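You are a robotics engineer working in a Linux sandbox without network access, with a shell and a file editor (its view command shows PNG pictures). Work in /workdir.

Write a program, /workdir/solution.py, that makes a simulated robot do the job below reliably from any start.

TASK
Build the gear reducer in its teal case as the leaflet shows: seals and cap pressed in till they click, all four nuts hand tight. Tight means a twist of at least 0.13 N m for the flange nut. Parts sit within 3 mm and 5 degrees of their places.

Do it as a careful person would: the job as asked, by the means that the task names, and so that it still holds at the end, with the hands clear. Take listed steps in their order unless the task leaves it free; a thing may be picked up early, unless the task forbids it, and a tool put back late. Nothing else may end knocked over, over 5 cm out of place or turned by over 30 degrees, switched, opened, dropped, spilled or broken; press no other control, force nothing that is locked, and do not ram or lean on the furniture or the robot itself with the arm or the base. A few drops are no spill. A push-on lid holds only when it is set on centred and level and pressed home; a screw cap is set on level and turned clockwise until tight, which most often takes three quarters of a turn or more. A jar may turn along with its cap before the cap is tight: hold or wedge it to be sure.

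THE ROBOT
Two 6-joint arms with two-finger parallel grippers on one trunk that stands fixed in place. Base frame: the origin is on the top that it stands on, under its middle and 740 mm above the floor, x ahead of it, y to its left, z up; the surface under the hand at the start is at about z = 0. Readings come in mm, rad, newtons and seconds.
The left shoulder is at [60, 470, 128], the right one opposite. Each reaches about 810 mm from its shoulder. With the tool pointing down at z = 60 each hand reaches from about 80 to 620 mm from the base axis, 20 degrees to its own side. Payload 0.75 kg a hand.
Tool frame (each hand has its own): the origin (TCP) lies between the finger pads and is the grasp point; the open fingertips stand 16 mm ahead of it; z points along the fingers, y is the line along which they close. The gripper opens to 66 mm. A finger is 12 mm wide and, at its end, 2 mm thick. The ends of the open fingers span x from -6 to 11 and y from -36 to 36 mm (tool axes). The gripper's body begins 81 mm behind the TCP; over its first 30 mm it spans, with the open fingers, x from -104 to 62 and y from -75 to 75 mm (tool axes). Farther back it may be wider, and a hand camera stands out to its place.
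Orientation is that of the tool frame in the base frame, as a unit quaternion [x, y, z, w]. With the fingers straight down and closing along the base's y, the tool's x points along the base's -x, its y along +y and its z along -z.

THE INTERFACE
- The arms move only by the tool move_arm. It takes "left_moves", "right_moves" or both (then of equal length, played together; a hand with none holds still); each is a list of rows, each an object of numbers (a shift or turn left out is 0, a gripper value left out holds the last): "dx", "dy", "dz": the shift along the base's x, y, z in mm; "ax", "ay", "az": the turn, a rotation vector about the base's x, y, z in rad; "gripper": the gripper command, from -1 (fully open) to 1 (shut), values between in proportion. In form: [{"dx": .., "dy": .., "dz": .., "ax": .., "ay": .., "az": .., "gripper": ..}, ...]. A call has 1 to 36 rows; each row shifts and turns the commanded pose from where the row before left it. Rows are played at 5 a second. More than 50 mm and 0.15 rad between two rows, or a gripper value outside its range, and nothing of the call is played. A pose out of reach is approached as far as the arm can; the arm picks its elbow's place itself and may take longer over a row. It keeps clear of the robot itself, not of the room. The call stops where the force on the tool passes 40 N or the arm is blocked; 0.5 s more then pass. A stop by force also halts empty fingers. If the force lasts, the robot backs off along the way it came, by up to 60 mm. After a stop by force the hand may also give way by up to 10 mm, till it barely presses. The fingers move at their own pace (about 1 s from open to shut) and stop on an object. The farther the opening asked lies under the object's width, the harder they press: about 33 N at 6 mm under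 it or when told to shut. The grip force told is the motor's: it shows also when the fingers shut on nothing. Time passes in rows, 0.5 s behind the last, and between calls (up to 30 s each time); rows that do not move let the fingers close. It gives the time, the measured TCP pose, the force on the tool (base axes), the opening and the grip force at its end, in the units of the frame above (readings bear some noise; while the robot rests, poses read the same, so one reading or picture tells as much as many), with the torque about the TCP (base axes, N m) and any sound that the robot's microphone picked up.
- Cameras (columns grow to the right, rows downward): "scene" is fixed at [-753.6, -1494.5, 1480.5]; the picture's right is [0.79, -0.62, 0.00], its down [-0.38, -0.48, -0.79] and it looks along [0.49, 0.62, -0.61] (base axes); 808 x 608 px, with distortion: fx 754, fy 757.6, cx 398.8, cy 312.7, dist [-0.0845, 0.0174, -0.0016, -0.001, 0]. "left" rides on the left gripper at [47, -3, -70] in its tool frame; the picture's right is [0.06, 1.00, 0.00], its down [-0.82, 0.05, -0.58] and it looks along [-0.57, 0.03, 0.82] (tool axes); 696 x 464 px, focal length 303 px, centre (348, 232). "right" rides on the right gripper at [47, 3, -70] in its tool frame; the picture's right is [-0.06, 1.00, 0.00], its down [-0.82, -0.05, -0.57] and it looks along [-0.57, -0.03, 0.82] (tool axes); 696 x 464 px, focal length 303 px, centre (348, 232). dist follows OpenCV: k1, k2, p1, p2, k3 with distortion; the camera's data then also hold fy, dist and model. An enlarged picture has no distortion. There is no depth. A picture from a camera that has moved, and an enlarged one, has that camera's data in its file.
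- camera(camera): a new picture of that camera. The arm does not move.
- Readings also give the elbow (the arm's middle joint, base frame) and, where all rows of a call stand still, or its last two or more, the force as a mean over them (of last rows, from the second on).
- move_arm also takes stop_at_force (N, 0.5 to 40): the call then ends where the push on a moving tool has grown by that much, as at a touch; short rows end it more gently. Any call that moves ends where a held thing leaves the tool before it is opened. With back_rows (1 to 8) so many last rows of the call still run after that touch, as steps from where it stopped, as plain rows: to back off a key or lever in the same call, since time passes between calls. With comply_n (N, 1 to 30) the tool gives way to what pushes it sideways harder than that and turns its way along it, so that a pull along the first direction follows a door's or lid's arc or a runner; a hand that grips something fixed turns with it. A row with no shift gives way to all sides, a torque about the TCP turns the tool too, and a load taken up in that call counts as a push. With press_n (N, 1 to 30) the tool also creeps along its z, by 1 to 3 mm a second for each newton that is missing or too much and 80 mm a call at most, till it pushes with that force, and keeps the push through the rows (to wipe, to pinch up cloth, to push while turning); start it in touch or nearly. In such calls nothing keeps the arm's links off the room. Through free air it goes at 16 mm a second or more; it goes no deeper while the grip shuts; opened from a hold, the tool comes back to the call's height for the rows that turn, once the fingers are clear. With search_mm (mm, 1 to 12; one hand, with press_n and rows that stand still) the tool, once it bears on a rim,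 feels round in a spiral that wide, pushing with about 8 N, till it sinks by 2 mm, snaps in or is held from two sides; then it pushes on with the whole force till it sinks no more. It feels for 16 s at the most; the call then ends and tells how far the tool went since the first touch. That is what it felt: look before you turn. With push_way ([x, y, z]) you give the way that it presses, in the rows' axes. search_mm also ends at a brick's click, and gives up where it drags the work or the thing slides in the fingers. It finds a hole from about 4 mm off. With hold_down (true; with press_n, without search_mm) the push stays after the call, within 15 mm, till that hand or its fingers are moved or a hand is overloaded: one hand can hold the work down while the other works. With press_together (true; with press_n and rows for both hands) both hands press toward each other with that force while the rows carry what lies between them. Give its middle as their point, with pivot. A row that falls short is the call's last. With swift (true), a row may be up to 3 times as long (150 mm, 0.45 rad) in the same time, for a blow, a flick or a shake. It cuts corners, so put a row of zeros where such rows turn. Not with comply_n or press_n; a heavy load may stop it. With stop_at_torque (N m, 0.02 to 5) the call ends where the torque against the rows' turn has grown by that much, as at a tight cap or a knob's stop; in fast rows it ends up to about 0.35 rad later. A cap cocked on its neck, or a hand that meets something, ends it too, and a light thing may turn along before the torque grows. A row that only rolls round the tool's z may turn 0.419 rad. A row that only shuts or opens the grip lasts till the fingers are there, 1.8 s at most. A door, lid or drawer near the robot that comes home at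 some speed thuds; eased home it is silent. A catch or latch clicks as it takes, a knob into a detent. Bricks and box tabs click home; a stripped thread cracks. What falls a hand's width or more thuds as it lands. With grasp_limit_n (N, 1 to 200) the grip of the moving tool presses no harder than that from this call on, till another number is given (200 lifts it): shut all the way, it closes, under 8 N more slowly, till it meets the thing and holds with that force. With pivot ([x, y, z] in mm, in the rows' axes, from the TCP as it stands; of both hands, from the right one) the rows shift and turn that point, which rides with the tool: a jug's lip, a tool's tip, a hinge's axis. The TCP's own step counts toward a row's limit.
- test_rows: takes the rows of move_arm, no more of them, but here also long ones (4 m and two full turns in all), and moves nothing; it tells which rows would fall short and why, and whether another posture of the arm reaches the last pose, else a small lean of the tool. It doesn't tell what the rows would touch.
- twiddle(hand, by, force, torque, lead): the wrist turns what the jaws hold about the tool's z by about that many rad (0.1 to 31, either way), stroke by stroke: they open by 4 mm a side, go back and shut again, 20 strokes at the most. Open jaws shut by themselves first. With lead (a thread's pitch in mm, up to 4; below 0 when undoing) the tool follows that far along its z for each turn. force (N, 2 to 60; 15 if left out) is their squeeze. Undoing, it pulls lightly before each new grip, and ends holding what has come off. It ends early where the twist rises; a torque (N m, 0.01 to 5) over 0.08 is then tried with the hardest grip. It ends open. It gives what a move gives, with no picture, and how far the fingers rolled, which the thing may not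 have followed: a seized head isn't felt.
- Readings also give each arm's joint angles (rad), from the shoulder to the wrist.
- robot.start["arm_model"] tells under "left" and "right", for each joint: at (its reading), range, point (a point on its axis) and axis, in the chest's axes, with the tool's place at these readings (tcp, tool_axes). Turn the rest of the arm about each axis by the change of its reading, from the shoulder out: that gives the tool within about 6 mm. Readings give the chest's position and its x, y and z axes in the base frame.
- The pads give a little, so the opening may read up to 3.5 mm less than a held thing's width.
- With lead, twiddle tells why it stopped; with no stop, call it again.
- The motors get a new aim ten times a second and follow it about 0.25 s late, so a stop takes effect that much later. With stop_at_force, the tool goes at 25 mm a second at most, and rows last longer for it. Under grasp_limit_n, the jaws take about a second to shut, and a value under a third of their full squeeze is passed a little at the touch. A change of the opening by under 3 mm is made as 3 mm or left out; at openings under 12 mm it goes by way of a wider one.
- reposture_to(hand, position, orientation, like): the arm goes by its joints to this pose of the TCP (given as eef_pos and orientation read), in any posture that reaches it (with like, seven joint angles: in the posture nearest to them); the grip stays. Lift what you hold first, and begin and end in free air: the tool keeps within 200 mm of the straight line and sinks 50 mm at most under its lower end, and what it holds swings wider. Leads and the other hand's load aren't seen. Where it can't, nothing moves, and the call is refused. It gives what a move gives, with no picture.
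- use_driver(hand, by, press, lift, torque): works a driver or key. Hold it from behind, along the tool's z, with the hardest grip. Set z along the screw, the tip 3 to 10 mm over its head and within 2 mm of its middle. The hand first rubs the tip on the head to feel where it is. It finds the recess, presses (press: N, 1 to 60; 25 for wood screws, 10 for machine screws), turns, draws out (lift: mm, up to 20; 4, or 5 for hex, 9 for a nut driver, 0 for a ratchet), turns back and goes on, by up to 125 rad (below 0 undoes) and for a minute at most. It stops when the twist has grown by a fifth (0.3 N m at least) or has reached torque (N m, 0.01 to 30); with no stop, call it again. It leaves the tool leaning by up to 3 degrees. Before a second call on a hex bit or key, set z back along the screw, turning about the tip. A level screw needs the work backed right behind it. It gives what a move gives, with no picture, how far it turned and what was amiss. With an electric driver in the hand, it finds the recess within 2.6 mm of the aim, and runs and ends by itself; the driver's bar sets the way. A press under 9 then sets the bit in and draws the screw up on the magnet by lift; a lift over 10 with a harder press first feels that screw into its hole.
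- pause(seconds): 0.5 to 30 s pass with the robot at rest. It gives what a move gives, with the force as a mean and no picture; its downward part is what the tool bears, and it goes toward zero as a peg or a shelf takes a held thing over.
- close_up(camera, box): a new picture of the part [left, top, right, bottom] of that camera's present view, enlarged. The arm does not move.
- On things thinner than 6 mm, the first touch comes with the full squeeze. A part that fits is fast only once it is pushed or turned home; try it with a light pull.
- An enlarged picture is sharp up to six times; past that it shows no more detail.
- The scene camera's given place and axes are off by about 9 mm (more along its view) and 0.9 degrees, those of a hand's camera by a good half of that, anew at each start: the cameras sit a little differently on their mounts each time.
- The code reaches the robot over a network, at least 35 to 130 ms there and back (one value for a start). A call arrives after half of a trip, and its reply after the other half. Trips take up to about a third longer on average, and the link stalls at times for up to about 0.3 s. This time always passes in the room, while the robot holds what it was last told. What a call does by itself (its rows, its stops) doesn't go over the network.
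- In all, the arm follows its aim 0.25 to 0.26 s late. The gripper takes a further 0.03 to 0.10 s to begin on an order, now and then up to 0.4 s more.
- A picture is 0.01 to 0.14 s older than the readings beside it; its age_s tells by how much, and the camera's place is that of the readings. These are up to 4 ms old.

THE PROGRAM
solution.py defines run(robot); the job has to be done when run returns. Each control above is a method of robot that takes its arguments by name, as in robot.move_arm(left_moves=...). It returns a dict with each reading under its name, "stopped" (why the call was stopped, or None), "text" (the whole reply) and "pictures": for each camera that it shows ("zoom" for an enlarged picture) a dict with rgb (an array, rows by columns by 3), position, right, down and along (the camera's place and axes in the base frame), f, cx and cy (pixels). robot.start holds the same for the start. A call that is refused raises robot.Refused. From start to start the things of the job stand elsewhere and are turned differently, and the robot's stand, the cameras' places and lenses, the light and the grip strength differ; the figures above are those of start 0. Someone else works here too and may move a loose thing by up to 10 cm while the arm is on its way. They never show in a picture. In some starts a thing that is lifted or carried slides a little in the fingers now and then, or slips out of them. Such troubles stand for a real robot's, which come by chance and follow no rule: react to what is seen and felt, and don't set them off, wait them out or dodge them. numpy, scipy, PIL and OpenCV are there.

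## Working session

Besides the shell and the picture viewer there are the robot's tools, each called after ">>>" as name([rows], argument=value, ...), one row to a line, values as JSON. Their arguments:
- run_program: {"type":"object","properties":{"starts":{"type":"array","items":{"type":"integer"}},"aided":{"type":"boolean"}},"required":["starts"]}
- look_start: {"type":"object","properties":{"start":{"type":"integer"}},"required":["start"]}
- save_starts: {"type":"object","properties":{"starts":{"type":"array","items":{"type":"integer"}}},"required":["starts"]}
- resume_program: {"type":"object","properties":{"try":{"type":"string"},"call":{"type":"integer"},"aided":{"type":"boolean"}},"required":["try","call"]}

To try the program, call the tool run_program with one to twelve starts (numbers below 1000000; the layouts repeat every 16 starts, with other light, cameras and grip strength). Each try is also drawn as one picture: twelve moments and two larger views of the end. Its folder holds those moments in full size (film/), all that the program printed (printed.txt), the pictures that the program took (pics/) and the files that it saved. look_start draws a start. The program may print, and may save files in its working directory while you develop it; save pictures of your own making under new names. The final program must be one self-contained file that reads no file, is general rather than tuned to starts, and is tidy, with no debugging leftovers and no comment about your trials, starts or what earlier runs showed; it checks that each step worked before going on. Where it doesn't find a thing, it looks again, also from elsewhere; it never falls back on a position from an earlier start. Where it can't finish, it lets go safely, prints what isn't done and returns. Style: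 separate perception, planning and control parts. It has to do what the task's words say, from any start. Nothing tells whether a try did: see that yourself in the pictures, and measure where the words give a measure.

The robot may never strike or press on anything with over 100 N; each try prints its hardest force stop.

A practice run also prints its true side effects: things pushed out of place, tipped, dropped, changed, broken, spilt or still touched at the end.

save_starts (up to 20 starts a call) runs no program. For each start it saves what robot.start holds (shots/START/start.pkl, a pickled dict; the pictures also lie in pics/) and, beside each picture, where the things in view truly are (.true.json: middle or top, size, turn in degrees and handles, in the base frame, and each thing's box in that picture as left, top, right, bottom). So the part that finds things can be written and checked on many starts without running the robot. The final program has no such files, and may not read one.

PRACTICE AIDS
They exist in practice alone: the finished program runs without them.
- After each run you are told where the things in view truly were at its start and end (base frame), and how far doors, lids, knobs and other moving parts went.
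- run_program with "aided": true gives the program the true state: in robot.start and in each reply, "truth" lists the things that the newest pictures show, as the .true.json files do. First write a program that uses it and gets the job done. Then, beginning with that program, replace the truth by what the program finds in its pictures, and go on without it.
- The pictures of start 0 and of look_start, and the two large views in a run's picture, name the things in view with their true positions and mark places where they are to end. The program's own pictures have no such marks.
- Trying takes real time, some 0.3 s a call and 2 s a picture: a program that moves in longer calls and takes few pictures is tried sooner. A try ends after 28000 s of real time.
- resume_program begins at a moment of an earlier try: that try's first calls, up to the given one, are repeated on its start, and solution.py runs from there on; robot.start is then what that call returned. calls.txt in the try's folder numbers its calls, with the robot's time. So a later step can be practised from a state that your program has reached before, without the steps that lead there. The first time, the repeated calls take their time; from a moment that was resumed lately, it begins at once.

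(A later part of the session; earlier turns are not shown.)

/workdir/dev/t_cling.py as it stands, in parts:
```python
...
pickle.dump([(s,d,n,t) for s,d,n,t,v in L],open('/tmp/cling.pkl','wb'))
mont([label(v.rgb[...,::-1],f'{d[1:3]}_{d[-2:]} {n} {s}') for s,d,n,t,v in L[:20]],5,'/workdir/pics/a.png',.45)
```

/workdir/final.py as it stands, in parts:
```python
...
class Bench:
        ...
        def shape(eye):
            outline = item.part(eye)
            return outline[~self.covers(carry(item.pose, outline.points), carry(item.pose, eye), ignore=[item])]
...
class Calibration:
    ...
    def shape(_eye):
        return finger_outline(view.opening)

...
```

>>> run_program(starts=[1056,1057,1058,1059,1060,1061,1062,1063,1064,1065,1066,1067])

```text
start 1056: the program ran to its end; ended at 2096 s after 1331 calls; force stops 0; side effects: none; picture: runs/067_start1056/film.png
truly, at the start (base frame, mm): small ball bearing middle [320.0, -500.0, 6.0], turned 29.0 degrees; small ball bearing middle [129.0, -61.0, 6.0], turned 150.0 degrees; large ball bearing middle [55.0, -235.0, 6.0], turned 141.0 degrees; small ball bearing middle [335.0, -432.0, 6.0], turned 106.0 degrees; small ball bearing middle [476.0, -429.0, 6.0], turned -178.0 degrees; large ball bearing middle [297.0, -250.0, 6.0], turned 170.0 degrees; hollow output shaft middle [386.0, -248.0, 44.0], turned -135.0 degrees; input pinion shaft middle [422.0, -361.0, 52.0], turned 72.0 degrees; layshaft gear middle [606.0, -290.0, 34.0], turned -9.0 degrees; bronze output wheel middle [259.0, 90.0, 13.0], turned 167.0 degrees; spacer sleeve middle [314.0, 197.0, 8.0], turned -45.0 degrees; green gasket middle [305.0, 344.0, 11.0], turned -90.0 degrees; gear case cover middle [475.0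, 251.0, 12.0], turned -90.0 degrees; small oil seal middle [233.0, -8.0, 4.0], turned 39.0 degrees; blind cap middle [387.0, -166.0, 4.0], turned -168.0 degrees; large oil seal middle [330.0, -339.0, 4.0], turned -169.0 degrees
truly, at the end (base frame, mm): hollow output shaft middle [410.0, -70.0, 62.0], turned -116.0 degrees; input pinion shaft middle [410.0, 36.0, 70.0], turned 115.0 degrees; green gasket middle [410.0, -24.0, 69.0], turned -90.0 degrees; gear case cover middle [410.0, -24.0, 81.0], turned -90.0 degrees; small oil seal middle [410.0, 36.0, 91.0], turned 59.0 degrees; blind cap middle [410.0, -12.0, 91.0], turned 151.0 degrees; large oil seal middle [410.0, -70.0, 92.0], turned -151.0 degrees; flange nut middle [359.0, 32.0, 90.0], turned -31.0 degrees; flange nut middle [474.0, -70.0, 90.0], turned 86.0 degrees; flange nut middle [461.0, 32.0, 90.0], turned -150.0 degrees; flange nut middle [346.0, -70.0, 90.0], turned 39.0 degrees; torch middle [670.0, 420.0, 22.0], turned -65.0 degrees
pinion's bearing in the case: the small bearing is not where it was
hollow shaft: the right hand has lost its part
large seal: the right hand has lost its part
The gear reducer is built.

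start 1057: the program ran to its end; ended at 2136 s after 1290 calls; force stops 0; side effects: none; picture: runs/067_start1057/film.png
truly, at the start (base frame, mm): small ball bearing middle [218.0, -321.0, 6.0], turned -48.0 degrees; small ball bearing middle [91.0, -186.0, 6.0], turned 10.0 degrees; large ball bearing middle [189.0, -414.0, 6.0], turned -106.0 degrees; small ball bearing middle [231.0, 17.0, 6.0], turned -39.0 degrees; small ball bearing middle [77.0, -124.0, 6.0], turned -49.0 degrees; large ball bearing middle [297.0, -187.0, 6.0], turned 86.0 degrees; hollow output shaft middle [264.0, -429.0, 44.0], turned 69.0 degrees; input pinion shaft middle [577.0, -307.0, 52.0], turned 108.0 degrees; layshaft gear middle [415.0, -478.0, 34.0], turned 163.0 degrees; bronze output wheel middle [181.0, 151.0, 13.0], turned -154.0 degrees; spacer sleeve middle [231.0, -53.0, 8.0], turned -171.0 degrees; green gasket middle [305.0, 344.0, 11.0], turned -90.0 degrees; gear case cover middle [475.0, 251.0, 12.0], turned -90.0 degrees; small oil seal middle [299.0, -252.0, 4.0], turned -109.0 degrees; blind cap middle [393.0, -191.0, 4.0], turned 27.0 degrees; large oil seal middle [417.0, -311.0, 4.0], turned 18.0 degrees
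truly, at the end (base frame, mm): hollow output shaft middle [410.0, -70.0, 62.0], turned 111.0 degrees; input pinion shaft middle [410.0, 36.0, 70.0], turned 146.0 degrees; green gasket middle [410.0, -24.0, 69.0], turned -90.0 degrees; gear case cover middle [410.0, -24.0, 81.0], turned -90.0 degrees; small oil seal middle [411.0, 36.0, 91.0], turned -92.0 degrees; blind cap middle [411.0, -12.0, 91.0], turned 37.0 degrees; large oil seal middle [410.0, -70.0, 92.0], turned 46.0 degrees; flange nut middle [461.0, 32.0, 90.0], turned 171.0 degrees; flange nut middle [359.0, 32.0, 90.0], turned 27.0 degrees; flange nut middle [474.0, -70.0, 90.0], turned -159.0 degrees; flange nut middle [346.0, -70.0, 90.0], turned 137.0 degrees; torch middle [670.0, 420.0, 22.0], turned -65.0 degrees
large bearing in the case: the large bearing is not where it was
The gear reducer is built.

start 1058: the program ran to its end; ended at 1971 s after 1226 calls; force stops 0; side effects: none; picture: runs/067_start1058/film.png
truly, at the start (base frame, mm): small ball bearing middle [137.0, -189.0, 6.0], turned 155.0 degrees; small ball bearing middle [226.0, -287.0, 6.0], turned -13.0 degrees; large ball bearing middle [181.0, -401.0, 6.0], turned 165.0 degrees; small ball bearing middle [258.0, -216.0, 6.0], turned 110.0 degrees; small ball bearing middle [318.0, -273.0, 6.0], turned -172.0 degrees; large ball bearing middle [400.0, -486.0, 6.0], turned 179.0 degrees; hollow output shaft middle [354.0, -197.0, 44.0], turned -2.0 degrees; input pinion shaft middle [277.0, -434.0, 52.0], turned -87.0 degrees; layshaft gear middle [552.0, -464.0, 34.0], turned -164.0 degrees; bronze output wheel middle [164.0, 93.0, 13.0], turned 161.0 degrees; spacer sleeve middle [471.0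, 48.0, 8.0], turned 33.0 degrees; green gasket middle [255.0, 344.0, 11.0], turned -90.0 degrees; gear case cover middle [425.0, 251.0, 12.0], turned -90.0 degrees; small oil seal middle [63.0, -225.0, 4.0], turned -101.0 degrees; blind cap middle [261.0, -374.0, 4.0], turned 61.0 degrees; large oil seal middle [388.0, -365.0, 4.0], turned 33.0 degrees
truly, at the end (base frame, mm): hollow output shaft middle [360.0, -70.0, 62.0], turned 8.0 degrees; input pinion shaft middle [360.0, 36.0, 70.0], turned -28.0 degrees; green gasket middle [360.0, -24.0, 69.0], turned -90.0 degrees; gear case cover middle [361.0, -24.0, 81.0], turned -90.0 degrees; small oil seal middle [361.0, 36.0, 91.0], turned -130.0 degrees; blind cap middle [361.0, -12.0, 91.0], turned 92.0 degrees; large oil seal middle [361.0, -70.0, 92.0], turned 73.0 degrees; flange nut middle [424.0, -70.0, 90.0], turned -88.0 degrees; flange nut middle [411.0, 32.0, 90.0], turned -128.0 degrees; flange nut middle [296.0, -70.0, 90.0], turned -94.0 degrees; torch middle [620.0, 420.0, 22.0], turned -65.0 degrees
layshaft: the layshaft is not where it was
gasket: the gasket is not between the fingers
The gear reducer is built.

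start 1059: the program ran to its end; ended at 2093 s after 1302 calls; force stops 0; side effects: none; picture: runs/067_start1059/film.png
truly, at the start (base frame, mm): small ball bearing middle [328.0, -431.0, 6.0], turned 147.0 degrees; small ball bearing middle [115.0, -114.0, 6.0], turned -51.0 degrees; large ball bearing middle [47.0, -289.0, 6.0], turned 162.0 degrees; small ball bearing middle [517.0, 3.0, 6.0], turned 107.0 degrees; small ball bearing middle [341.0, -357.0, 6.0], turned 142.0 degrees; large ball bearing middle [221.0, -136.0, 6.0], turned -152.0 degrees; hollow output shaft middle [313.0, -121.0, 44.0], turned -134.0 degrees; input pinion shaft middle [250.0, -347.0, 52.0], turned -72.0 degrees; layshaft gear middle [564.0, -378.0, 27.0], turned -90.0 degrees; bronze output wheel middle [173.0, 72.0, 13.0], turned -171.0 degrees; spacer sleeve middle [406.0, -180.0, 8.0], turned 13.0 degrees; green gasket middle [305.0, 344.0, 11.0], turned -90.0 degrees; gear case cover middle [475.0, 251.0, 12.0], turned -90.0 degrees; small oil seal middle [287.0, -207.0, 4.0], turned -83.0 degrees; large oil seal middle [409.0, -448.0, 4.0], turned 58.0 degrees; flange nut middle [67.0, 166.0, 6.0], turned 111.0 degrees
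truly, at the end (base frame, mm): hollow output shaft middle [410.0, -70.0, 62.0], turned -134.0 degrees; input pinion shaft middle [410.0, 36.0, 70.0], turned -43.0 degrees; green gasket middle [410.0, -24.0, 69.0], turned -90.0 degrees; gear case cover middle [410.0, -24.0, 81.0], turned -90.0 degrees; small oil seal middle [411.0, 36.0, 91.0], turned -67.0 degrees; blind cap middle [411.0, -12.0, 91.0], turned -139.0 degrees; large oil seal middle [410.0, -70.0, 92.0], turned 107.0 degrees; flange nut middle [346.0, -70.0, 90.0], turned 78.0 degrees; flange nut middle [461.0, 32.0, 90.0], turned -30.0 degrees; flange nut middle [359.0, 32.0, 90.0], turned -92.0 degrees; flange nut middle [474.0, -70.0, 90.0], turned 145.0 degrees; torch middle [670.0, 420.0, 22.0], turned -65.0 degrees
The gear reducer is built.

start 1060: the program ran to its end; ended at 2019 s after 1455 calls; force stops 0; side effects: red gasket broken; picture: runs/067_start1060/film.png
truly, at the start (base frame, mm): small ball bearing middle [229.0, -134.0, 6.0], turned 152.0 degrees; small ball bearing middle [243.0, -62.0, 6.0], turned 88.0 degrees; large ball bearing middle [261.0, -449.0, 6.0], turned -11.0 degrees; small ball bearing middle [149.0, 0.0, 6.0], turned 113.0 degrees; small ball bearing middle [410.0, -272.0, 6.0], turned 167.0 degrees; large ball bearing middle [111.0, -259.0, 6.0], turned -94.0 degrees; hollow output shaft middle [518.0, 91.0, 44.0], turned -137.0 degrees; input pinion shaft middle [291.0, -352.0, 52.0], turned 99.0 degrees; layshaft gear middle [544.0, -324.0, 34.0], turned 106.0 degrees; bronze output wheel middle [308.0, 139.0, 13.0], turned -82.0 degrees; spacer sleeve middle [511.0, 34.0, 8.0], turned 14.0 degrees; green gasket middle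 [305.0, 344.0, 11.0], turned -90.0 degrees; gear case cover middle [475.0, 251.0, 12.0], turned -90.0 degrees; small oil seal middle [213.0, -300.0, 4.0], turned 24.0 degrees; blind cap middle [283.0, -204.0, 4.0], turned -25.0 degrees; large oil seal middle [337.0, -281.0, 4.0], turned -85.0 degrees
truly, at the end (base frame, mm): small ball bearing middle [229.0, -134.0, 6.0], turned 152.0 degrees; small ball bearing middle [243.0, -62.0, 6.0], turned 88.0 degrees; large ball bearing middle [261.0, -449.0, 6.0], turned -11.0 degrees; small ball bearing middle [410.0, 36.0, 23.0], turned -157.0 degrees; hollow output shaft middle [410.0, -70.0, 62.0], turned -155.0 degrees; input pinion shaft middle [410.0, 36.0, 70.0], turned 109.0 degrees; layshaft gear middle [410.0, -12.0, 52.0], turned 146.0 degrees; bronze output wheel middle [409.0, -70.0, 45.0], turned -157.0 degrees; spacer sleeve middle [410.0, -70.0, 66.0], turned -62.0 degrees; green gasket middle [406.0, -48.0, 69.0], turned -89.0 degrees; gear case cover middle [475.0, 251.0, 12.0], turned -90.0 degrees; small oil seal middle [213.0, -300.0, 4.0], turned 24.0 degrees; blind cap middle [283.0, -204.0, 4.0], turned -25.0 degrees; large oil seal middle [337.0, -281.0, 4.0], turned -85.0 degrees; flange nut middle [148.0, 184.0, 6.0], turned -58.0 degrees; flange nut middle [159.0, 97.0, 6.0], turned -145.0 degrees
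gasket: the gasket is not in its place
gasket: the gasket is not in its place
gasket: the gasket is not in its place
gasket: the gasket is not between the fingers
gasket: the gasket is not in its place
gasket: the gasket is not in its place
gasket: the gasket is not between the fingers
gasket: the gasket is not in its place
gasket: the gasket is not in its place
gasket: the gasket is not in its place
Stopped: the gasket could not be fitted. Not done: gasket, cover, large bearing in the cover, layshaft's bearing in the cover, pinion's bearing in the cover, small seal, cap, large seal, nut 1, nut 2, nut 3, nut 4.

start 1061: the program ran to its end; ended at 1992 s after 1231 calls; force stops 0; side effects: none; picture: runs/067_start1061/film.png
truly, at the start (base frame, mm): small ball bearing middle [185.0, 124.0, 6.0], turned -140.0 degrees; small ball bearing middle [342.0, -331.0, 6.0], turned 61.0 degrees; large ball bearing middle [128.0, -32.0, 6.0], turned -26.0 degrees; small ball bearing middle [372.0, -261.0, 6.0], turned 59.0 degrees; small ball bearing middle [384.0, -431.0, 6.0], turned -101.0 degrees; large ball bearing middle [75.0, -295.0, 6.0], turned 103.0 degrees; hollow output shaft middle [178.0, -179.0, 44.0], turned -14.0 degrees; input pinion shaft middle [498.0, -226.0, 52.0], turned -35.0 degrees; layshaft gear middle [565.0, -370.0, 34.0], turned -169.0 degrees; bronze output wheel middle [91.0, 248.0, 13.0], turned 86.0 degrees; spacer sleeve middle [250.0, 167.0, 8.0], turned 62.0 degrees; green gasket middle [255.0, 394.0, 11.0], turned -90.0 degrees; gear case cover middle [425.0, 301.0, 12.0], turned -90.0 degrees; small oil seal middle [300.0, -238.0, 4.0], turned -160.0 degrees; blind cap middle [95.0, -125.0, 4.0], turned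 90.0 degrees; large oil seal middle [188.0, -357.0, 4.0], turned 163.0 degrees
truly, at the end (base frame, mm): hollow output shaft middle [360.0, -20.0, 62.0], turned -23.0 degrees; input pinion shaft middle [360.0, 86.0, 70.0], turned -10.0 degrees; green gasket middle [360.0, 26.0, 69.0], turned -90.0 degrees; gear case cover middle [360.0, 26.0, 81.0], turned -90.0 degrees; small oil seal middle [360.0, 86.0, 91.0], turned -141.0 degrees; blind cap middle [360.0, 38.0, 91.0], turned 130.0 degrees; large oil seal middle [360.0, -20.0, 92.0], turned -176.0 degrees; flange nut middle [411.0, 82.0, 90.0], turned 55.0 degrees; flange nut middle [424.0, -20.0, 90.0], turned 95.0 degrees; flange nut middle [309.0, 82.0, 90.0], turned 147.0 degrees; flange nut middle [296.0, -20.0, 90.0], turned 42.0 degrees; torch middle [620.0, 470.0, 22.0], turned -65.0 degrees
The gear reducer is built.

start 1062: the program ran to its end; ended at 980 s after 645 calls; force stops 0; side effects: none; picture: runs/067_start1062/film.png
truly, at the start (base frame, mm): small ball bearing middle [231.0, -432.0, 6.0], turned 165.0 degrees; small ball bearing middle [85.0, -23.0, 6.0], turned -80.0 degrees; small ball bearing middle [254.0, -308.0, 6.0], turned 39.0 degrees; large ball bearing middle [376.0, -420.0, 6.0], turned 9.0 degrees; hollow output shaft middle [460.0, -75.0, 44.0], turned 2.0 degrees; input pinion shaft middle [581.0, -266.0, 15.0], turned -90.0 degrees; layshaft gear middle [540.0, -376.0, 34.0], turned -27.0 degrees; bronze output wheel middle [133.0, 160.0, 13.0], turned 5.0 degrees; green gasket middle [255.0, 344.0, 11.0], turned -90.0 degrees; gear case cover middle [462.0, 338.0, 12.0], turned -87.0 degrees; small oil seal middle [161.0, -96.0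, 4.0], turned 143.0 degrees; blind cap middle [323.0, -336.0, 4.0], turned 108.0 degrees; large oil seal middle [318.0, -221.0, 4.0], turned -38.0 degrees; flange nut middle [236.0, 60.0, 6.0], turned -109.0 degrees; flange nut middle [115.0, 75.0, 6.0], turned -116.0 degrees; flange nut middle [169.0, 75.0, 6.0], turned 114.0 degrees
truly, at the end (base frame, mm): small ball bearing middle [360.0, 36.0, 23.0], turned -97.0 degrees; small ball bearing middle [254.0, -308.0, 6.0], turned 39.0 degrees; small ball bearing middle [191.0, -172.0, 6.0], turned 1.0 degrees; large ball bearing middle [376.0, -420.0, 6.0], turned 9.0 degrees; hollow output shaft middle [360.0, -70.0, 62.0], turned 41.0 degrees; input pinion shaft middle [708.0, -190.0, 17.0], turned -160.0 degrees; layshaft gear middle [360.0, -12.0, 52.0], turned 19.0 degrees; bronze output wheel middle [360.0, -70.0, 45.0], turned 41.0 degrees; spacer sleeve middle [360.0, -70.0, 66.0], turned 165.0 degrees; green gasket middle [255.0, 344.0, 11.0], turned -90.0 degrees; gear case cover middle [462.0, 338.0, 12.0], turned -87.0 degrees; small oil seal middle [161.0, -96.0, 4.0], turned 143.0 degrees; blind cap middle [323.0, -336.0, 4.0], turned 108.0 degrees; large oil seal middle [318.0, -221.0, 4.0], turned -38.0 degrees; flange nut middle [236.0, 60.0, 6.0], turned -109.0 degrees; flange nut middle [115.0, 75.0, 6.0], turned -116.0 degrees
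wheel: the left hand has lost its part
input pinion: the right hand has lost its part
input pinion: the input pinion is not where it was
input pinion: the input pinion is not where it was
input pinion: the input pinion is not where it was
input pinion: the input pinion is not where it was
input pinion: the input pinion is not where it was
Stopped: the input pinion could not be fitted. Not done: input pinion, gasket, cover, large bearing in the cover, layshaft's bearing in the cover, pinion's bearing in the cover, small seal, cap, large seal, nut 1, nut 2, nut 3, nut 4.

start 1063: the program ran to its end; ended at 2020 s after 1226 calls; force stops 0; side effects: none; picture: runs/067_start1063/film.png
truly, at the start (base frame, mm): small ball bearing middle [285.0, -423.0, 6.0], turned 26.0 degrees; small ball bearing middle [65.0, -294.0, 6.0], turned -18.0 degrees; large ball bearing middle [339.0, -259.0, 6.0], turned 11.0 degrees; small ball bearing middle [406.0, -205.0, 6.0], turned -97.0 degrees; small ball bearing middle [82.0, -151.0, 6.0], turned 148.0 degrees; large ball bearing middle [232.0, -156.0, 6.0], turned 159.0 degrees; hollow output shaft middle [280.0, -55.0, 44.0], turned 128.0 degrees; input pinion shaft middle [341.0, -349.0, 52.0], turned 108.0 degrees; layshaft gear middle [434.0, -327.0, 34.0], turned -142.0 degrees; bronze output wheel middle [306.0, 166.0, 13.0], turned -85.0 degrees; spacer sleeve middle [519.0, 57.0, 8.0], turned 85.0 degrees; green gasket middle [305.0, 344.0, 11.0], turned -90.0 degrees; gear case cover middle [475.0, 251.0, 12.0], turned -90.0 degrees; small oil seal middle [259.0, -279.0, 4.0], turned -72.0 degrees; blind cap middle [274.0, -349.0, 4.0], turned 28.0 degrees; large oil seal middle [559.0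, -457.0, 4.0], turned -83.0 degrees
truly, at the end (base frame, mm): hollow output shaft middle [410.0, -70.0, 62.0], turned 117.0 degrees; input pinion shaft middle [410.0, 36.0, 70.0], turned 146.0 degrees; green gasket middle [410.0, -24.0, 69.0], turned -90.0 degrees; gear case cover middle [410.0, -24.0, 81.0], turned -90.0 degrees; small oil seal middle [411.0, 36.0, 91.0], turned -48.0 degrees; blind cap middle [411.0, -12.0, 92.0], turned 47.0 degrees; large oil seal middle [410.0, -70.0, 92.0], turned -33.0 degrees; flange nut middle [346.0, -70.0, 90.0], turned 90.0 degrees; flange nut middle [474.0, -70.0, 90.0], turned 84.0 degrees; flange nut middle [359.0, 32.0, 90.0], turned 8.0 degrees; flange nut middle [461.0, 32.0, 90.0], turned -33.0 degrees; torch middle [670.0, 420.0, 22.0], turned -65.0 degrees
The gear reducer is built.

start 1064: the program ran to its end; ended at 2160 s after 1329 calls; force stops 0; side effects: none; picture: runs/067_start1064/film.png
truly, at the start (base frame, mm): small ball bearing middle [165.0, -11.0, 6.0], turned -40.0 degrees; small ball bearing middle [98.0, -147.0, 6.0], turned -32.0 degrees; large ball bearing middle [540.0, -413.0, 6.0], turned -62.0 degrees; small ball bearing middle [92.0, -326.0, 6.0], turned 73.0 degrees; small ball bearing middle [513.0, -149.0, 6.0], turned -35.0 degrees; large ball bearing middle [324.0, -404.0, 6.0], turned 20.0 degrees; hollow output shaft middle [407.0, -468.0, 44.0], turned -108.0 degrees; input pinion shaft middle [456.0, -282.0, 52.0], turned -55.0 degrees; layshaft gear middle [638.0, -332.0, 34.0], turned 23.0 degrees; bronze output wheel middle [258.0, 148.0, 13.0], turned -178.0 degrees; spacer sleeve middle [227.0, -48.0, 8.0], turned 70.0 degrees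; green gasket middle [305.0, 344.0, 11.0], turned -90.0 degrees; gear case cover middle [475.0, 251.0, 12.0], turned -90.0 degrees; small oil seal middle [264.0, 24.0, 4.0], turned 40.0 degrees; blind cap middle [264.0, -110.0, 4.0], turned 3.0 degrees; large oil seal middle [327.0, -217.0, 4.0], turned 26.0 degrees
truly, at the end (base frame, mm): hollow output shaft middle [410.0, -70.0, 62.0], turned -58.0 degrees; input pinion shaft middle [410.0, 36.0, 70.0], turned -23.0 degrees; green gasket middle [410.0, -24.0, 69.0], turned -90.0 degrees; gear case cover middle [410.0, -24.0, 81.0], turned -90.0 degrees; small oil seal middle [410.0, 36.0, 91.0], turned 50.0 degrees; blind cap middle [410.0, -12.0, 91.0], turned -7.0 degrees; large oil seal middle [410.0, -70.0, 92.0], turned 36.0 degrees; flange nut middle [359.0, 32.0, 90.0], turned -138.0 degrees; flange nut middle [346.0, -70.0, 90.0], turned -102.0 degrees; flange nut middle [461.0, 32.0, 90.0], turned 64.0 degrees; flange nut middle [474.0, -70.0, 90.0], turned -36.0 degrees; torch middle [670.0, 420.0, 22.0], turned -65.0 degrees
The gear reducer is built.

start 1065: the program ran to its end; ended at 2468 s after 1572 calls; force stops 0; side effects: none; picture: runs/067_start1065/film.png
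truly, at the start (base frame, mm): small ball bearing middle [261.0, -149.0, 6.0], turned -80.0 degrees; small ball bearing middle [242.0, -261.0, 6.0], turned -97.0 degrees; large ball bearing middle [368.0, -389.0, 6.0], turned -123.0 degrees; small ball bearing middle [232.0, -29.0, 6.0], turned -4.0 degrees; small ball bearing middle [586.0, -246.0, 6.0], turned 68.0 degrees; large ball bearing middle [149.0, -312.0, 6.0], turned -144.0 degrees; hollow output shaft middle [188.0, -171.0, 44.0], turned 94.0 degrees; input pinion shaft middle [83.0, -139.0, 52.0], turned 153.0 degrees; layshaft gear middle [574.0, -376.0, 34.0], turned 11.0 degrees; bronze output wheel middle [221.0, 192.0, 13.0], turned -102.0 degrees; spacer sleeve middle [228.0, 101.0, 8.0], turned -2.0 degrees; green gasket middle [255.0, 394.0, 11.0], turned -90.0 degrees; gear case cover middle [425.0, 301.0, 12.0], turned -90.0 degrees; small oil seal middle [100.0, -57.0, 4.0], turned 158.0 degrees; blind cap middle [334.0, -174.0, 4.0], turned -160.0 degrees; large oil seal middle [214.0, -407.0, 4.0], turned 90.0 degrees
truly, at the end (base frame, mm): large ball bearing middle [360.0, -19.0, 81.0], turned -74.0 degrees; hollow output shaft middle [360.0, -20.0, 62.0], turned 69.0 degrees; input pinion shaft middle [360.0, 86.0, 70.0], turned -169.0 degrees; green gasket middle [360.0, 26.0, 69.0], turned -90.0 degrees; gear case cover middle [360.0, 26.0, 81.0], turned -90.0 degrees; small oil seal middle [360.0, 86.0, 91.0], turned 178.0 degrees; blind cap middle [360.0, 38.0, 91.0], turned -155.0 degrees; large oil seal middle [383.0, -36.0, 95.0], turned 163.0 degrees; flange nut middle [309.0, 82.0, 90.0], turned 43.0 degrees; flange nut middle [296.0, -20.0, 90.0], turned -90.0 degrees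; flange nut middle [411.0, 82.0, 90.0], turned 112.0 degrees; flange nut middle [424.0, -20.0, 90.0], turned 140.0 degrees; torch middle [620.0, 470.0, 22.0], turned -65.0 degrees
wheel: the wheel does not enter its place
cover: the left hand has lost its part
layshaft's bearing in the cover: the right hand has lost its part
large seal: the right hand has lost its part
nut 3: the nut is not where it was
The gear reducer is built.

start 1066: the program ran to its end; ended at 2020 s after 1179 calls; force stops 0; side effects: none; picture: runs/067_start1066/film.png
truly, at the start (base frame, mm): small ball bearing middle [174.0, 53.0, 6.0], turned -71.0 degrees; large ball bearing middle [376.0, -295.0, 6.0], turned 154.0 degrees; small ball bearing middle [470.0, 136.0, 6.0], turned 164.0 degrees; small ball bearing middle [81.0, -101.0, 6.0], turned -52.0 degrees; large ball bearing middle [470.0, -78.0, 6.0], turned -20.0 degrees; hollow output shaft middle [555.0, -256.0, 44.0], turned -179.0 degrees; input pinion shaft middle [218.0, -83.0, 52.0], turned 158.0 degrees; layshaft gear middle [506.0, -370.0, 34.0], turned -10.0 degrees; bronze output wheel middle [127.0, 208.0, 13.0], turned 16.0 degrees; spacer sleeve middle [274.0, 250.0, 8.0], turned 170.0 degrees; green gasket middle [255.0, 394.0, 11.0], turned -90.0 degrees; gear case cover middle [425.0, 301.0, 12.0], turned -90.0 degrees; small oil seal middle [173.0, -161.0, 4.0], turned -116.0 degrees; blind cap middle [323.0, -149.0, 4.0], turned -161.0 degrees; large oil seal middle [89.0, -292.0, 4.0], turned -65.0 degrees; flange nut middle [281.0, 173.0, 6.0], turned 164.0 degrees
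truly, at the end (base frame, mm): hollow output shaft middle [360.0, -20.0, 62.0], turned -143.0 degrees; input pinion shaft middle [360.0, 86.0, 70.0], turned -169.0 degrees; green gasket middle [360.0, 26.0, 69.0], turned -90.0 degrees; gear case cover middle [360.0, 26.0, 81.0], turned -90.0 degrees; small oil seal middle [360.0, 86.0, 91.0], turned -88.0 degrees; blind cap middle [360.0, 38.0, 91.0], turned -152.0 degrees; large oil seal middle [360.0, -20.0, 92.0], turned -84.0 degrees; flange nut middle [309.0, 82.0, 90.0], turned 147.0 degrees; flange nut middle [411.0, 82.0, 90.0], turned 111.0 degrees; flange nut middle [296.0, -20.0, 90.0], turned 129.0 degrees; flange nut middle [424.0, -20.0, 90.0], turned -28.0 degrees; torch middle [620.0, 470.0, 22.0], turned -65.0 degrees
large bearing in the case: the large bearing is not where it was
The gear reducer is built.

start 1067: the program ran to its end; ended at 1637 s after 1083 calls; force stops 0; side effects: red gasket broken; picture: runs/067_start1067/film.png
truly, at the start (base frame, mm): small ball bearing middle [251.0, 50.0, 6.0], turned -124.0 degrees; small ball bearing middle [315.0, -217.0, 6.0], turned -145.0 degrees; large ball bearing middle [346.0, -329.0, 6.0], turned 149.0 degrees; small ball bearing middle [271.0, -133.0, 6.0], turned 121.0 degrees; small ball bearing middle [93.0, -255.0, 6.0], turned -53.0 degrees; large ball bearing middle [215.0, -393.0, 6.0], turned -60.0 degrees; hollow output shaft middle [637.0, -304.0, 44.0], turned -59.0 degrees; input pinion shaft middle [420.0, -249.0, 52.0], turned -61.0 degrees; layshaft gear middle [437.0, -439.0, 34.0], turned 15.0 degrees; bronze output wheel middle [270.0, 166.0, 13.0], turned -89.0 degrees; spacer sleeve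 middle [107.0, 10.0, 8.0], turned 160.0 degrees; green gasket middle [305.0, 344.0, 11.0], turned -90.0 degrees; gear case cover middle [475.0, 251.0, 12.0], turned -90.0 degrees; small oil seal middle [123.0, -113.0, 4.0], turned 109.0 degrees; blind cap middle [155.0, -185.0, 4.0], turned -114.0 degrees; large oil seal middle [167.0, -296.0, 4.0], turned -67.0 degrees
truly, at the end (base frame, mm): small ball bearing middle [410.0, 36.0, 23.0], turned -63.0 degrees; small ball bearing middle [315.0, -217.0, 6.0], turned -145.0 degrees; large ball bearing middle [346.0, -329.0, 6.0], turned 149.0 degrees; small ball bearing middle [271.0, -133.0, 6.0], turned 121.0 degrees; hollow output shaft middle [410.0, -70.0, 62.0], turned -39.0 degrees; input pinion shaft middle [410.0, 37.0, 70.0], turned -21.0 degrees; layshaft gear middle [410.0, -12.0, 52.0], turned 71.0 degrees; bronze output wheel middle [410.0, -70.0, 45.0], turned -41.0 degrees; spacer sleeve middle [410.0, -70.0, 66.0], turned 172.0 degrees; green gasket middle [366.0, 81.0, 45.0], turned -79.0 degrees; gear case cover middle [475.0, 251.0, 12.0], turned -90.0 degrees; small oil seal middle [123.0, -113.0, 4.0], turned 109.0 degrees; blind cap middle [155.0, -185.0, 4.0], turned -114.0 degrees; large oil seal middle [167.0, -296.0, 4.0], turned -67.0 degrees; flange nut middle [229.0, -74.0, 6.0], turned -113.0 degrees; flange nut middle [171.0, 22.0, 6.0], turned -7.0 degrees
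gasket: the gasket is not between the fingers
gasket: no gasket is within reach
gasket: no gasket is within reach
gasket: no gasket is within reach
gasket: no gasket is within reach
gasket: the right hand has lost its part
gasket: no gasket is within reach
gasket: the right hand has lost its part
gasket: the right hand has lost its part
gasket: no gasket is within reach
Stopped: the gasket could not be fitted. Not done: gasket, cover, large bearing in the cover, layshaft's bearing in the cover, pinion's bearing in the cover, small seal, cap, large seal, nut 1, nut 2, nut 3, nut 4.
```

```bash
cd /workdir; for s in 1060 1067; do echo == $s; ls runs/067_start$s; ls runs/067_start$s/pics | wc -l; done; sed -n 1,5p runs/067_start1060/calls.txt; ls runs/067_start1060/pics | sed -n 270,280p; cat src/m_skills.py | sed -n 1,290p
```

```text
== 1060
calls.txt
film
film.png
pics
printed.txt
solution.py
1264
== 1067
calls.txt
film
film.png
pics
printed.txt
solution.py
1086
1 2.2 s move_arm
2 3.7 s move_arm
3 3.8 s close_up
4 3.9 s close_up
5 5.6 s move_arm
116_zoom.png
117_right.json
117_right.png
1187_zoom.json
1187_zoom.png
1191_zoom.json
1191_zoom.png
1192_zoom.json
1192_zoom.png
1194_zoom.json
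1194_zoom.png

# ======================================================================================
# CONTROL: carrying parts
# ======================================================================================

# Where a part is tried, one after the other, when it does not enter its seat.
PECKS = np.vstack([np.zeros((3, 3)), (0.5 + 0.1 * np.arange(15))[:, None] * radial(2.4 * np.arange(15))])
# By how much the opening that is asked exceeds the gasket's width, pinch after pinch. Any less may buckle it.
LIGHT_PINCHES = (0.3,) * 15 + (0.2,) * 10 + (0.1,) * 15


def around(points, margin):
    return np.vstack([points + margin * way for way in (X, -X, Y, -Y)])


def case_offset(view, bench):
    """The small motion that takes the case to where it appears from the arm's present posture."""
    fit = measure_assembly(view, bench)
    note("case seen", round(fit.share, 2), fit.matched, deg(difference(fit.pose, bench.case.pose)))
    return fit.pose @ inverse(bench.case.pose) if fit.share > 0.35 and fit.matched > 60 else np.eye(4)


class Carrier:
    """A hand that takes one part to a seat."""

    def __init__(self, cell, bench, hold):
        self.bench, self.hold = bench, hold
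        self.item, self.part, self.seat, self.grip = hold.item, hold.item.part, hold.seat, hold.grip
        self.hand = cell.take(hold.side)
        self.grasp, self.spin = hold.grasp, hold.set_down - hold.taken
        self.in_hand, self.holding = inverse(self.grasp), False
        self.astray = not bench.on_table(self.item)
        self.target, self.offset, self.aside = None, np.eye(4), np.zeros(3)

    @property
    def pose(self):
        return self.hand.tool @ self.in_hand

    @property
    def pads(self):
        """The point of the part that lies between the fingertips."""
        return carry(self.grasp, FINGERTIPS)

    # ---- picking up

    @property
    def at_part(self):
        return self.item.pose @ self.grasp

    def _over(self, height):
        """The tool's pose with its fingertips so far from touching the part."""
        return raised(self.at_part, (self.part.height - self.grip.low if self.item.upright else 18) + height)

    def _lookout(self, height):
        """The lowest pose from this height up at which the wide open hand is clear of everything."""
        clearance = self.bench.clearance([self.item])
        for higher in range(0, 100, 4):
            tool = within_reach(self.hand.arm, self._over(height + higher), 5 if height + higher < 30 else 14)
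            if clearance(carry(tool, hand_points(WIDEST))) > 3:
                break
        return tool

    def _sight(self, reach):
        view = self.hand.look(around(self.item.hull, reach + 4))
        least = self.part.plain
        fit = measure_astray(view, self.bench, self.item) if self.astray else measure_on_table(view, self.item, reach)
        if fit.share < least and not self.astray:
            note("not flat", round(fit.share, 2))
            fit, least, self.astray = measure_astray(view, self.bench, self.item), least + 0.12, True
        note("sight", self.part.name, round(fit.share, 2), deg(difference(fit.pose, self.item.pose)))
        if fit.share < least:
            raise Missing(f"the {self.part.name} is not where it was")
        if self.part in (PINION, LAYSHAFT):
            teeth_turned = heading((inverse(self.item.pose) @ fit.pose)[:3, 0])
            self.grasp, self.spin = pose(axes=turn(-teeth_turned * Z)) @ self.grasp, self.spin + teeth_turned
        self.item.pose = fit.pose

    def approach(self):
        """Goes over the part and measures it. Tells whether it stands as the plan took it to."""
        self.hand.travel(self._lookout(35), CLEAR_LEVEL, opening=WIDEST)
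        self.hand.grip(WIDEST)
        planned = self.at_part
        self._sight(9)
        change = difference(self.at_part, planned)
        return length(change[:3]) < 8 and length(change[3:]) < rad(6)

    def _straddle(self):
        """Brings the open fingers round the part."""
        hand, grip = self.hand, self.grip
        for _ in range(4):
            if hand.move(self._lookout(14), pace=20):
                raise Trouble(f"the {hand.side} arm does not get to the {self.part.name}")
            hand.grip(WIDEST)
            self._sight(3)
            hand.grip(grip.width + 2 * grip.room)
            hand.move(self._over(5), pace=10)
            hand.settle(self._over(5), sideways=1.5, upward=2.5)
            if hand.descend(self.at_part):
                return
            note("STALLED", deg(difference(hand.tool, self.at_part)))
        raise Missing(f"the fingers do not get round the {self.part.name}")

    def _pinch_lightly(self):
        """The fingers never stop quite where they are told, so they close anew until they just hold."""
        for margin in LIGHT_PINCHES:
            self.hand.grip(self.grip.width + 6.5)
            self.hand.grip(self.grip.width + margin)
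            note("pinch", margin, self.hand.opening, self.hand.squeeze)
            if self.hand.squeeze > 1.1 and self.hand.opening < self.grip.width + 0.3:
                return
        raise Slipped("the gasket is not between the fingers")

    def pick(self):
        hand = self.hand
        self._straddle()
        note("at grasp", deg(difference(hand.tool, self.at_part)))
        if self.part is GASKET:
            self._pinch_lightly()
        else:
            hand.grip(0)
        note("gripped", hand.opening, self.grip.width)
        self.in_hand = inverse(hand.tool) @ self.item.pose
        self.in_hand[1, 3] += (carry(inverse(self.grasp), self.pads) - carry(self.in_hand, self.pads))[1]
        self.holding = True
        self.check_grip()
        hand.rise(max(30.0, self.seat.pose[2, 3] + self.seat.entry + 15 - self.item.place[2]) if self.bench.on_case(self.item) else 30.0)

    @property
    def has_part(self):
        return self.holding and -5 < self.hand.opening - self.grip.width < 3

    def check_grip(self):
        if not self.has_part:
            raise Slipped(f"the {self.part.name} is not between the fingers")

    def measure(self):
        """Measures the part in the fingers."""
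        self.check_grip()
        view = self.hand.look(around(carry(self.pose, self.part.hull), 7))
        fit = measure_in_hand(view, self.part, self.pose, self.part is GASKET or self.astray or self.hold.slant[1] != 0)
        note("in hand", round(fit.share, 2), fit.matched, deg(difference(inverse(view.tool) @ fit.pose, self.in_hand)), deg(difference(inverse(view.tool) @ fit.pose, inverse(self.grasp))))
        moved = np.linalg.norm(carry(fit.pose - self.pose, self.part.hull), axis=1).max()
        if fit.share > (0.35 if moved < 3 else 0.52):
            self.in_hand = inverse(view.tool) @ fit.pose
        elif self.part is GASKET and fit.share < 0.35:
            raise Slipped("the gasket is not between the fingers")

    # ---- setting down

    def _measure_case(self):
        if self.bench.on_case(Item(self.part, self.target)):
            view = self.hand.look()
            if self.part is not GASKET:
                view.hide(carry(self.pose, self.part.hull))
            self.offset = case_offset(view, self.bench)

    def _goal(self, height):
        return shifted(self.offset @ self.target, height * Z + self.aside) @ inverse(self.in_hand)

    @property
    def release(self):
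        """The height at which the fingers have to let go. It is greater if they hold the part lower than planned."""
        lower = (self.pads - carry(inverse(self.in_hand), FINGERTIPS))[2]
        return self.seat.release + (max(0.0, lower) if self.seat.release > 0 else 0.0)

    def _lower(self, height, pace, push):
        """Lowers the part to a height. Tells whether it got there without more than this push."""
        self.hand.lower(self._goal(height), self.in_hand[:3, 3], pace, push)
        note("   low %.1f" % height, self.aside[:2], deg(difference(self.pose, self.offset @ self.target)), self.hand.force, round(self.hand.push, 1))
        return self.height < height + 2 and self.hand.push < push

    def _go(self, height, **options):
        """Moves the part to a height above its seat."""
        self.hand.move(self._goal(height), point=self.in_hand[:3, 3], **options)
        note("   go %.1f" % height, self.aside[:2], deg(difference(self.pose, self.offset @ self.target)), self.hand.force)

    @property
    def height(self):
        return (self.pose - self.offset @ self.target)[2, 3]

    @property
    def off_centre(self):
        """How far sideways the part's worst point is from where it is to go."""
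        ends = self.part.hull[self.part.hull[:, 2] < 1] if self.seat.keyed else np.zeros((1, 3))
        return np.linalg.norm((carry(self.pose, ends) - carry(self.offset @ self.target, ends))[:, :2], axis=1).max()

    def bring(self, target, entry):
        """Carries the part to just above the height at which it meets its seat."""
        hand = self.hand
        self.target, self.offset, self.aside = target, np.eye(4), np.zeros(3)
        self.measure()
        hang = max((tool[2, 3] - carry(tool @ self.in_hand, self.part.hull)[:, 2].min() for tool in (hand.tool, self._goal(0))))
        hand.travel(within_reach(hand.arm, self._goal(entry + 60)), CLEAR_LEVEL - TIP + hang,
                    pace=20 if self.part.radius > 30 else 35)
        for height, pace in ((entry + 16, 12), (entry + 9, 8)):
            self.measure()
            self._measure_case()
            self._go(height, pace=pace)

    def _slide_in(self, start):
        """Lowers the part from a height, lightly at each rim, until it is in or catches. Tells whether it is in."""
        for rim in (rim for rim in self.seat.rims if rim < start):
            if self.height > rim + 6.5:
                self._lower(rim + 4, pace=5, push=12)
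            if not self._lower(max(rim - 3.5, self.release), pace=2.5, push=5) and self.height > rim - 4.5:
                break
        else:
            if self.height > self.release + 1.2:
                self._lower(self.release, pace=4, push=9)
        return self.height < self.release + np.clip(self.seat.rims[-1] - 1.6 - self.release, 1.5, 3.5)

    def _feel_in(self):
        """Slides the part in. Where it catches, it is lifted a little and tried at another place and turn."""
        seat, target = self.seat, self.target
        start, turns = seat.entry + 4, 0
        for attempt, self.aside in enumerate(PECKS):
            self.target = spun(target, seat.twists[turns % len(seat.twists)])
            if attempt or self.height > start + 2:
                self._go(start, pace=5, touch=start < seat.entry)
            if attempt:
                self.measure()
            if attempt > 3 and lean_of(self.grasp @ self.in_hand) > rad(25):
                break
            if attempt % 6 == 5:
                self._measure_case()
            if self._slide_in(start):
                note("ENTERED", attempt)
                return
            caught = min((rim for rim in seat.rims if rim > self.height - 3), default=seat.entry)
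            start = 4 + (seat.entry if caught > seat.entry - 10 else caught)
            turns += caught < seat.rims[-1] + 10
        raise Trouble(f"the {self.part.name} does not enter its place")

    def _centre(self):
        """Sets the part at the height of its release again and again until it stands well centred there."""
        for attempt in range(14):
            if attempt:
                self._go(self.release + 10, pace=5)
            self._go(self.release + 5, pace=4)
            if self.height > self.release + 2.5:
                self._go(self.release + 0.5, pace=3, touch=True)
            self.measure()
            note("centre", attempt, self.off_centre, self.height)
            if self.off_centre < 0.8 + 0.05 * attempt and self.height < self.release + 2.5 + 0.15 * attempt:
                return
        raise Trouble(f"the {self.part.name} does not come to stand over its place")

    def insert(self):
        seat = self.seat
        self.bring(spun(seat.pose, self.spin), seat.entry)
        if seat.by_eye:
            self._centre()
        elif seat.rims:
            self._feel_in()
        else:
            self._lower(seat.release, pace=3, push=5)

    def let_go(self):
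        """Opens as far as there is room and lifts the fingers clear. The part is then taken to be at its target."""
        hand, grip = self.hand, self.grip
        clearance = self.bench.clearance([self.item])
        fitting = (gap for gap in np.arange(grip.ease, 2, -1) if clearance(carry(hand.tool, hand_points(grip.width + 2 * gap))) > 1)
        opening = grip.width + 2 * next(fitting, 2.0)
        for _ in range(4):
            if hand.grip(opening) > grip.width + 1.5:
                break
            note("WEDGED", hand.opening)
            hand.rise(3)
        self.holding, self.item.pose = False, self.target
        self.withdraw()
        if grip.aside:
            self._strip()

    def _strip(self):
        """A ring that has stayed on the finger in its bore is taken down again, and the finger is opened against its seat."""
        for _ in range(3):
            view = self.hand.look(around(carry(self.pose, self.part.hull), 7))
            clinging = measure_clinging(view, self.part, self.pose)
            if clinging is None:
                return
            self.in_hand = inverse(view.tool) @ clinging
            self._go(self.seat.entry + 6, pace=8)
            self._lower(self.release, pace=3, push=8)
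            self.hand.grip(self.hand.opening + 5)
            self.withdraw()

    def withdraw(self):
        self.hand.rise(max(30.0, self.item.hull[:, 2].max() + 30 - self.hand.aim[2, 3],
                           self.bench.on_case(self.item) * (STUD_TOP + 25 - self.hand.aim[2, 3])))
```

View /workdir/runs/067_start1060/film.png

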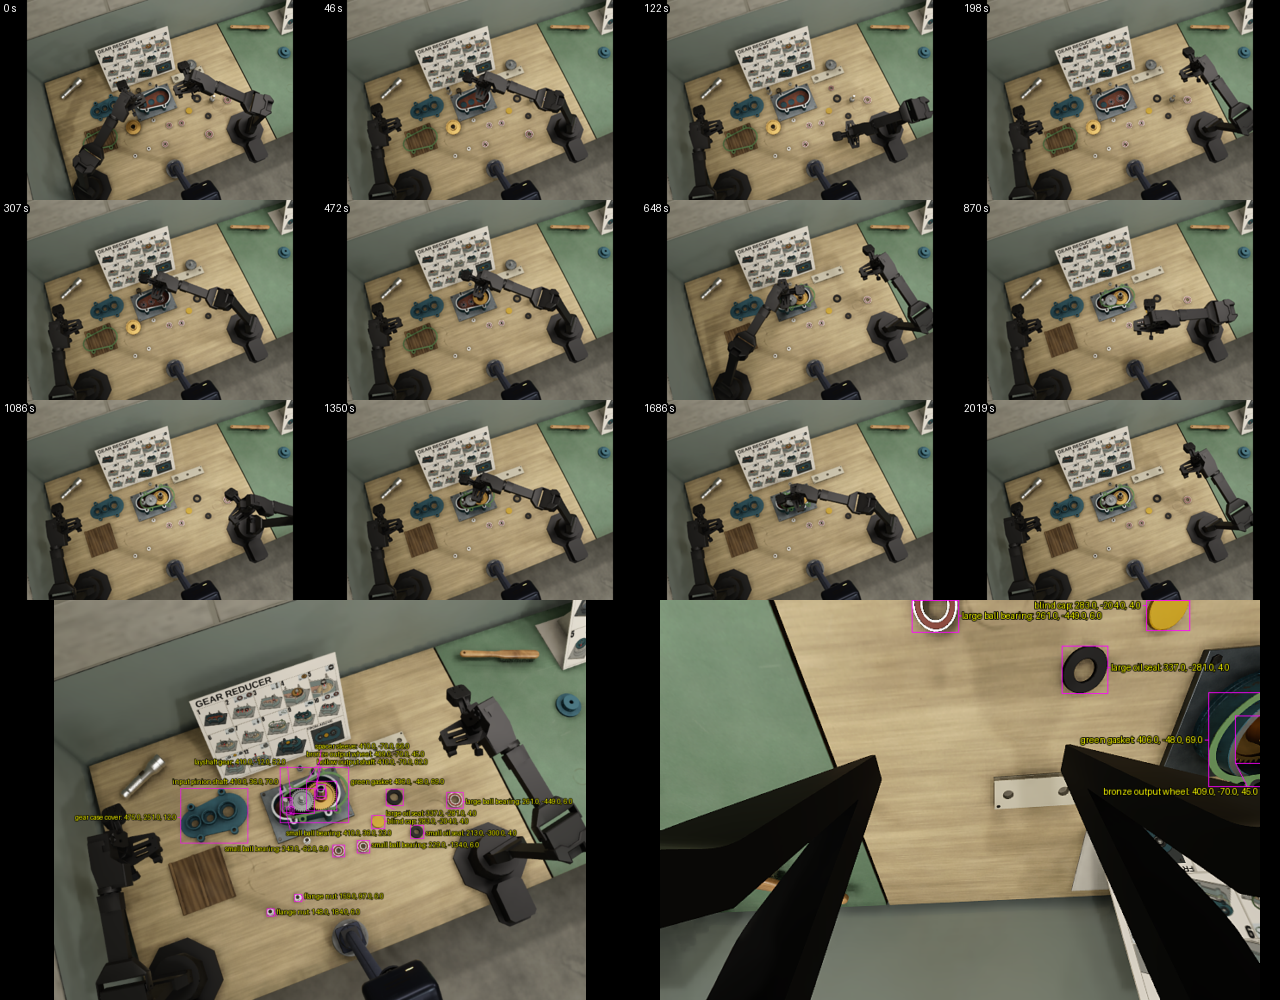

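```bash
cd /workdir; cat > dev/pm.py <<'EOF'
import sys,glob,cv2,numpy as np,os
run,a,b=sys.argv[1],int(sys.argv[2]),int(sys.argv[3]); cols=int(sys.argv[4]) if len(sys.argv)>4 else 4; w=int(sys.argv[5]) if len(sys.argv)>5 else 400
T={int(l.split()[0]):l.split()[1] for l in open(f'/workdir/runs/{run}/calls.txt') if l.split()[0].isdigit()}
fs=sorted((int(os.path.basename(f).split('_')[0]),f) for f in glob.glob(f'/workdir/runs/{run}/pics/*.png'))
fs=[(n,f) for n,f in fs if a<=n<=b]
h=w*2//3; out=np.zeros(((len(fs)+cols-1)//cols*h,cols*w,3),np.uint8)
for i,(n,f) in enumerate(fs):
    im=cv2.imread(f); s=min(w/im.shape[1],h/im.shape[0]); im=cv2.resize(im,None,fx=s,fy=s,interpolation=cv2.INTER_AREA)
    cv2.putText(im,f'{n} {T.get(n,"")}',(3,16),0,0.55,(0,255,255),2)
    out[i//cols*h:i//cols*h+im.shape[0],i%cols*w:i%cols*w+im.shape[1]]=im[:h,:w]
cv2.imwrite(sys.argv[6] if len(sys.argv)>6 else '/workdir/pics/a.png',out); print(len(fs))
EOF
awk '$2>560 && $2<720' runs/067_start1060/calls.txt | awk '{printf "%s:%s:%s ", $1,$2,substr($4,1,2)}'; echo; python dev/pm.py 067_start1060 425 500 4 400; python dev/pm.py 067_start1067 380 470 4 400 pics/b.png
```

```text
395:561.2:mo 396:562.1:mo 397:562.2:cl 398:563.7:mo 399:564.6:mo 400:564.7:cl 401:566.2:mo 402:567.5:mo 403:568.9:mo 404:570.0:mo 405:571.0:mo 406:572.6:mo 407:572.7:cl 408:579.4:mo 409:579.6:cl 410:579.9:ca 411:581.5:mo 412:581.7:cl 413:582.2:ca 414:583.5:mo 415:585.0:mo 416:585.1:cl 417:587.1:mo 418:588.8:mo 419:588.9:cl 420:590.7:mo 421:592.2:mo 422:593.4:mo 423:593.5:cl 424:595.6:mo 425:596.8:mo 426:598.5:mo 427:598.6:cl 428:600.4:mo 429:602.1:mo 430:602.2:cl 431:604.4:mo 432:606.1:mo 433:606.2:cl 434:608.3:mo 435:609.9:mo 436:611.5:mo 437:611.7:cl 438:613.7:mo 439:615.0:mo 440:616.8:mo 441:616.9:cl 442:618.8:mo 443:620.2:mo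 444:620.3:cl 445:622.4:mo 446:623.8:mo 447:625.4:mo 448:625.6:cl 449:627.6:mo 450:628.9:mo 451:630.4:mo 452:630.5:cl 453:631.9:mo 454:633.6:mo 455:635.8:mo 456:638.3:mo 457:638.4:ca 458:638.6:cl 459:642.0:mo 460:642.8:mo 461:642.9:ca 462:643.1:cl 463:648.0:mo 464:648.8:mo 465:648.9:ca 466:649.1:cl 467:653.5:mo 468:653.6:cl 469:653.7:cl 470:655.4:mo 471:655.6:cl 472:655.7:cl 473:657.6:mo 474:657.7:cl 475:657.8:cl 476:660.1:mo 477:660.3:cl 478:660.4:cl 479:662.5:mo 480:662.6:cl 481:662.8:cl 482:664.4:mo 483:666.8:mo 484:667.0:cl 485:667.1:cl 486:669.2:mo 487:669.3:cl 488:669.4:cl 489:671.3:mo 490:671.4:cl 491:671.5:cl 492:673.5:mo 493:673.7:cl 494:673.8:cl 495:676.1:mo 496:676.2:cl 497:676.3:cl 498:678.2:mo 499:678.3:cl 500:678.5:cl 501:680.3:mo 502:680.5:cl 503:680.6:cl 504:682.3:mo 505:682.4:cl 506:682.5:cl 507:695.9:mo 508:696.8:mo 509:696.9:ca 510:697.1:cl 511:699.3:mo 512:700.2:mo 513:700.3:ca 514:700.5:cl 515:704.1:mo 516:704.9:mo 517:705.1:ca 518:705.2:cl 519:710.0:mo 520:710.8:mo 521:711.0:ca 522:711.1:cl 523:714.4:mo 524:714.6:cl 525:714.7:cl 526:716.5:mo 527:716.7:cl 528:716.8:cl 529:718.7:mo 530:718.8:cl 531:719.0:cl 
20
38
```

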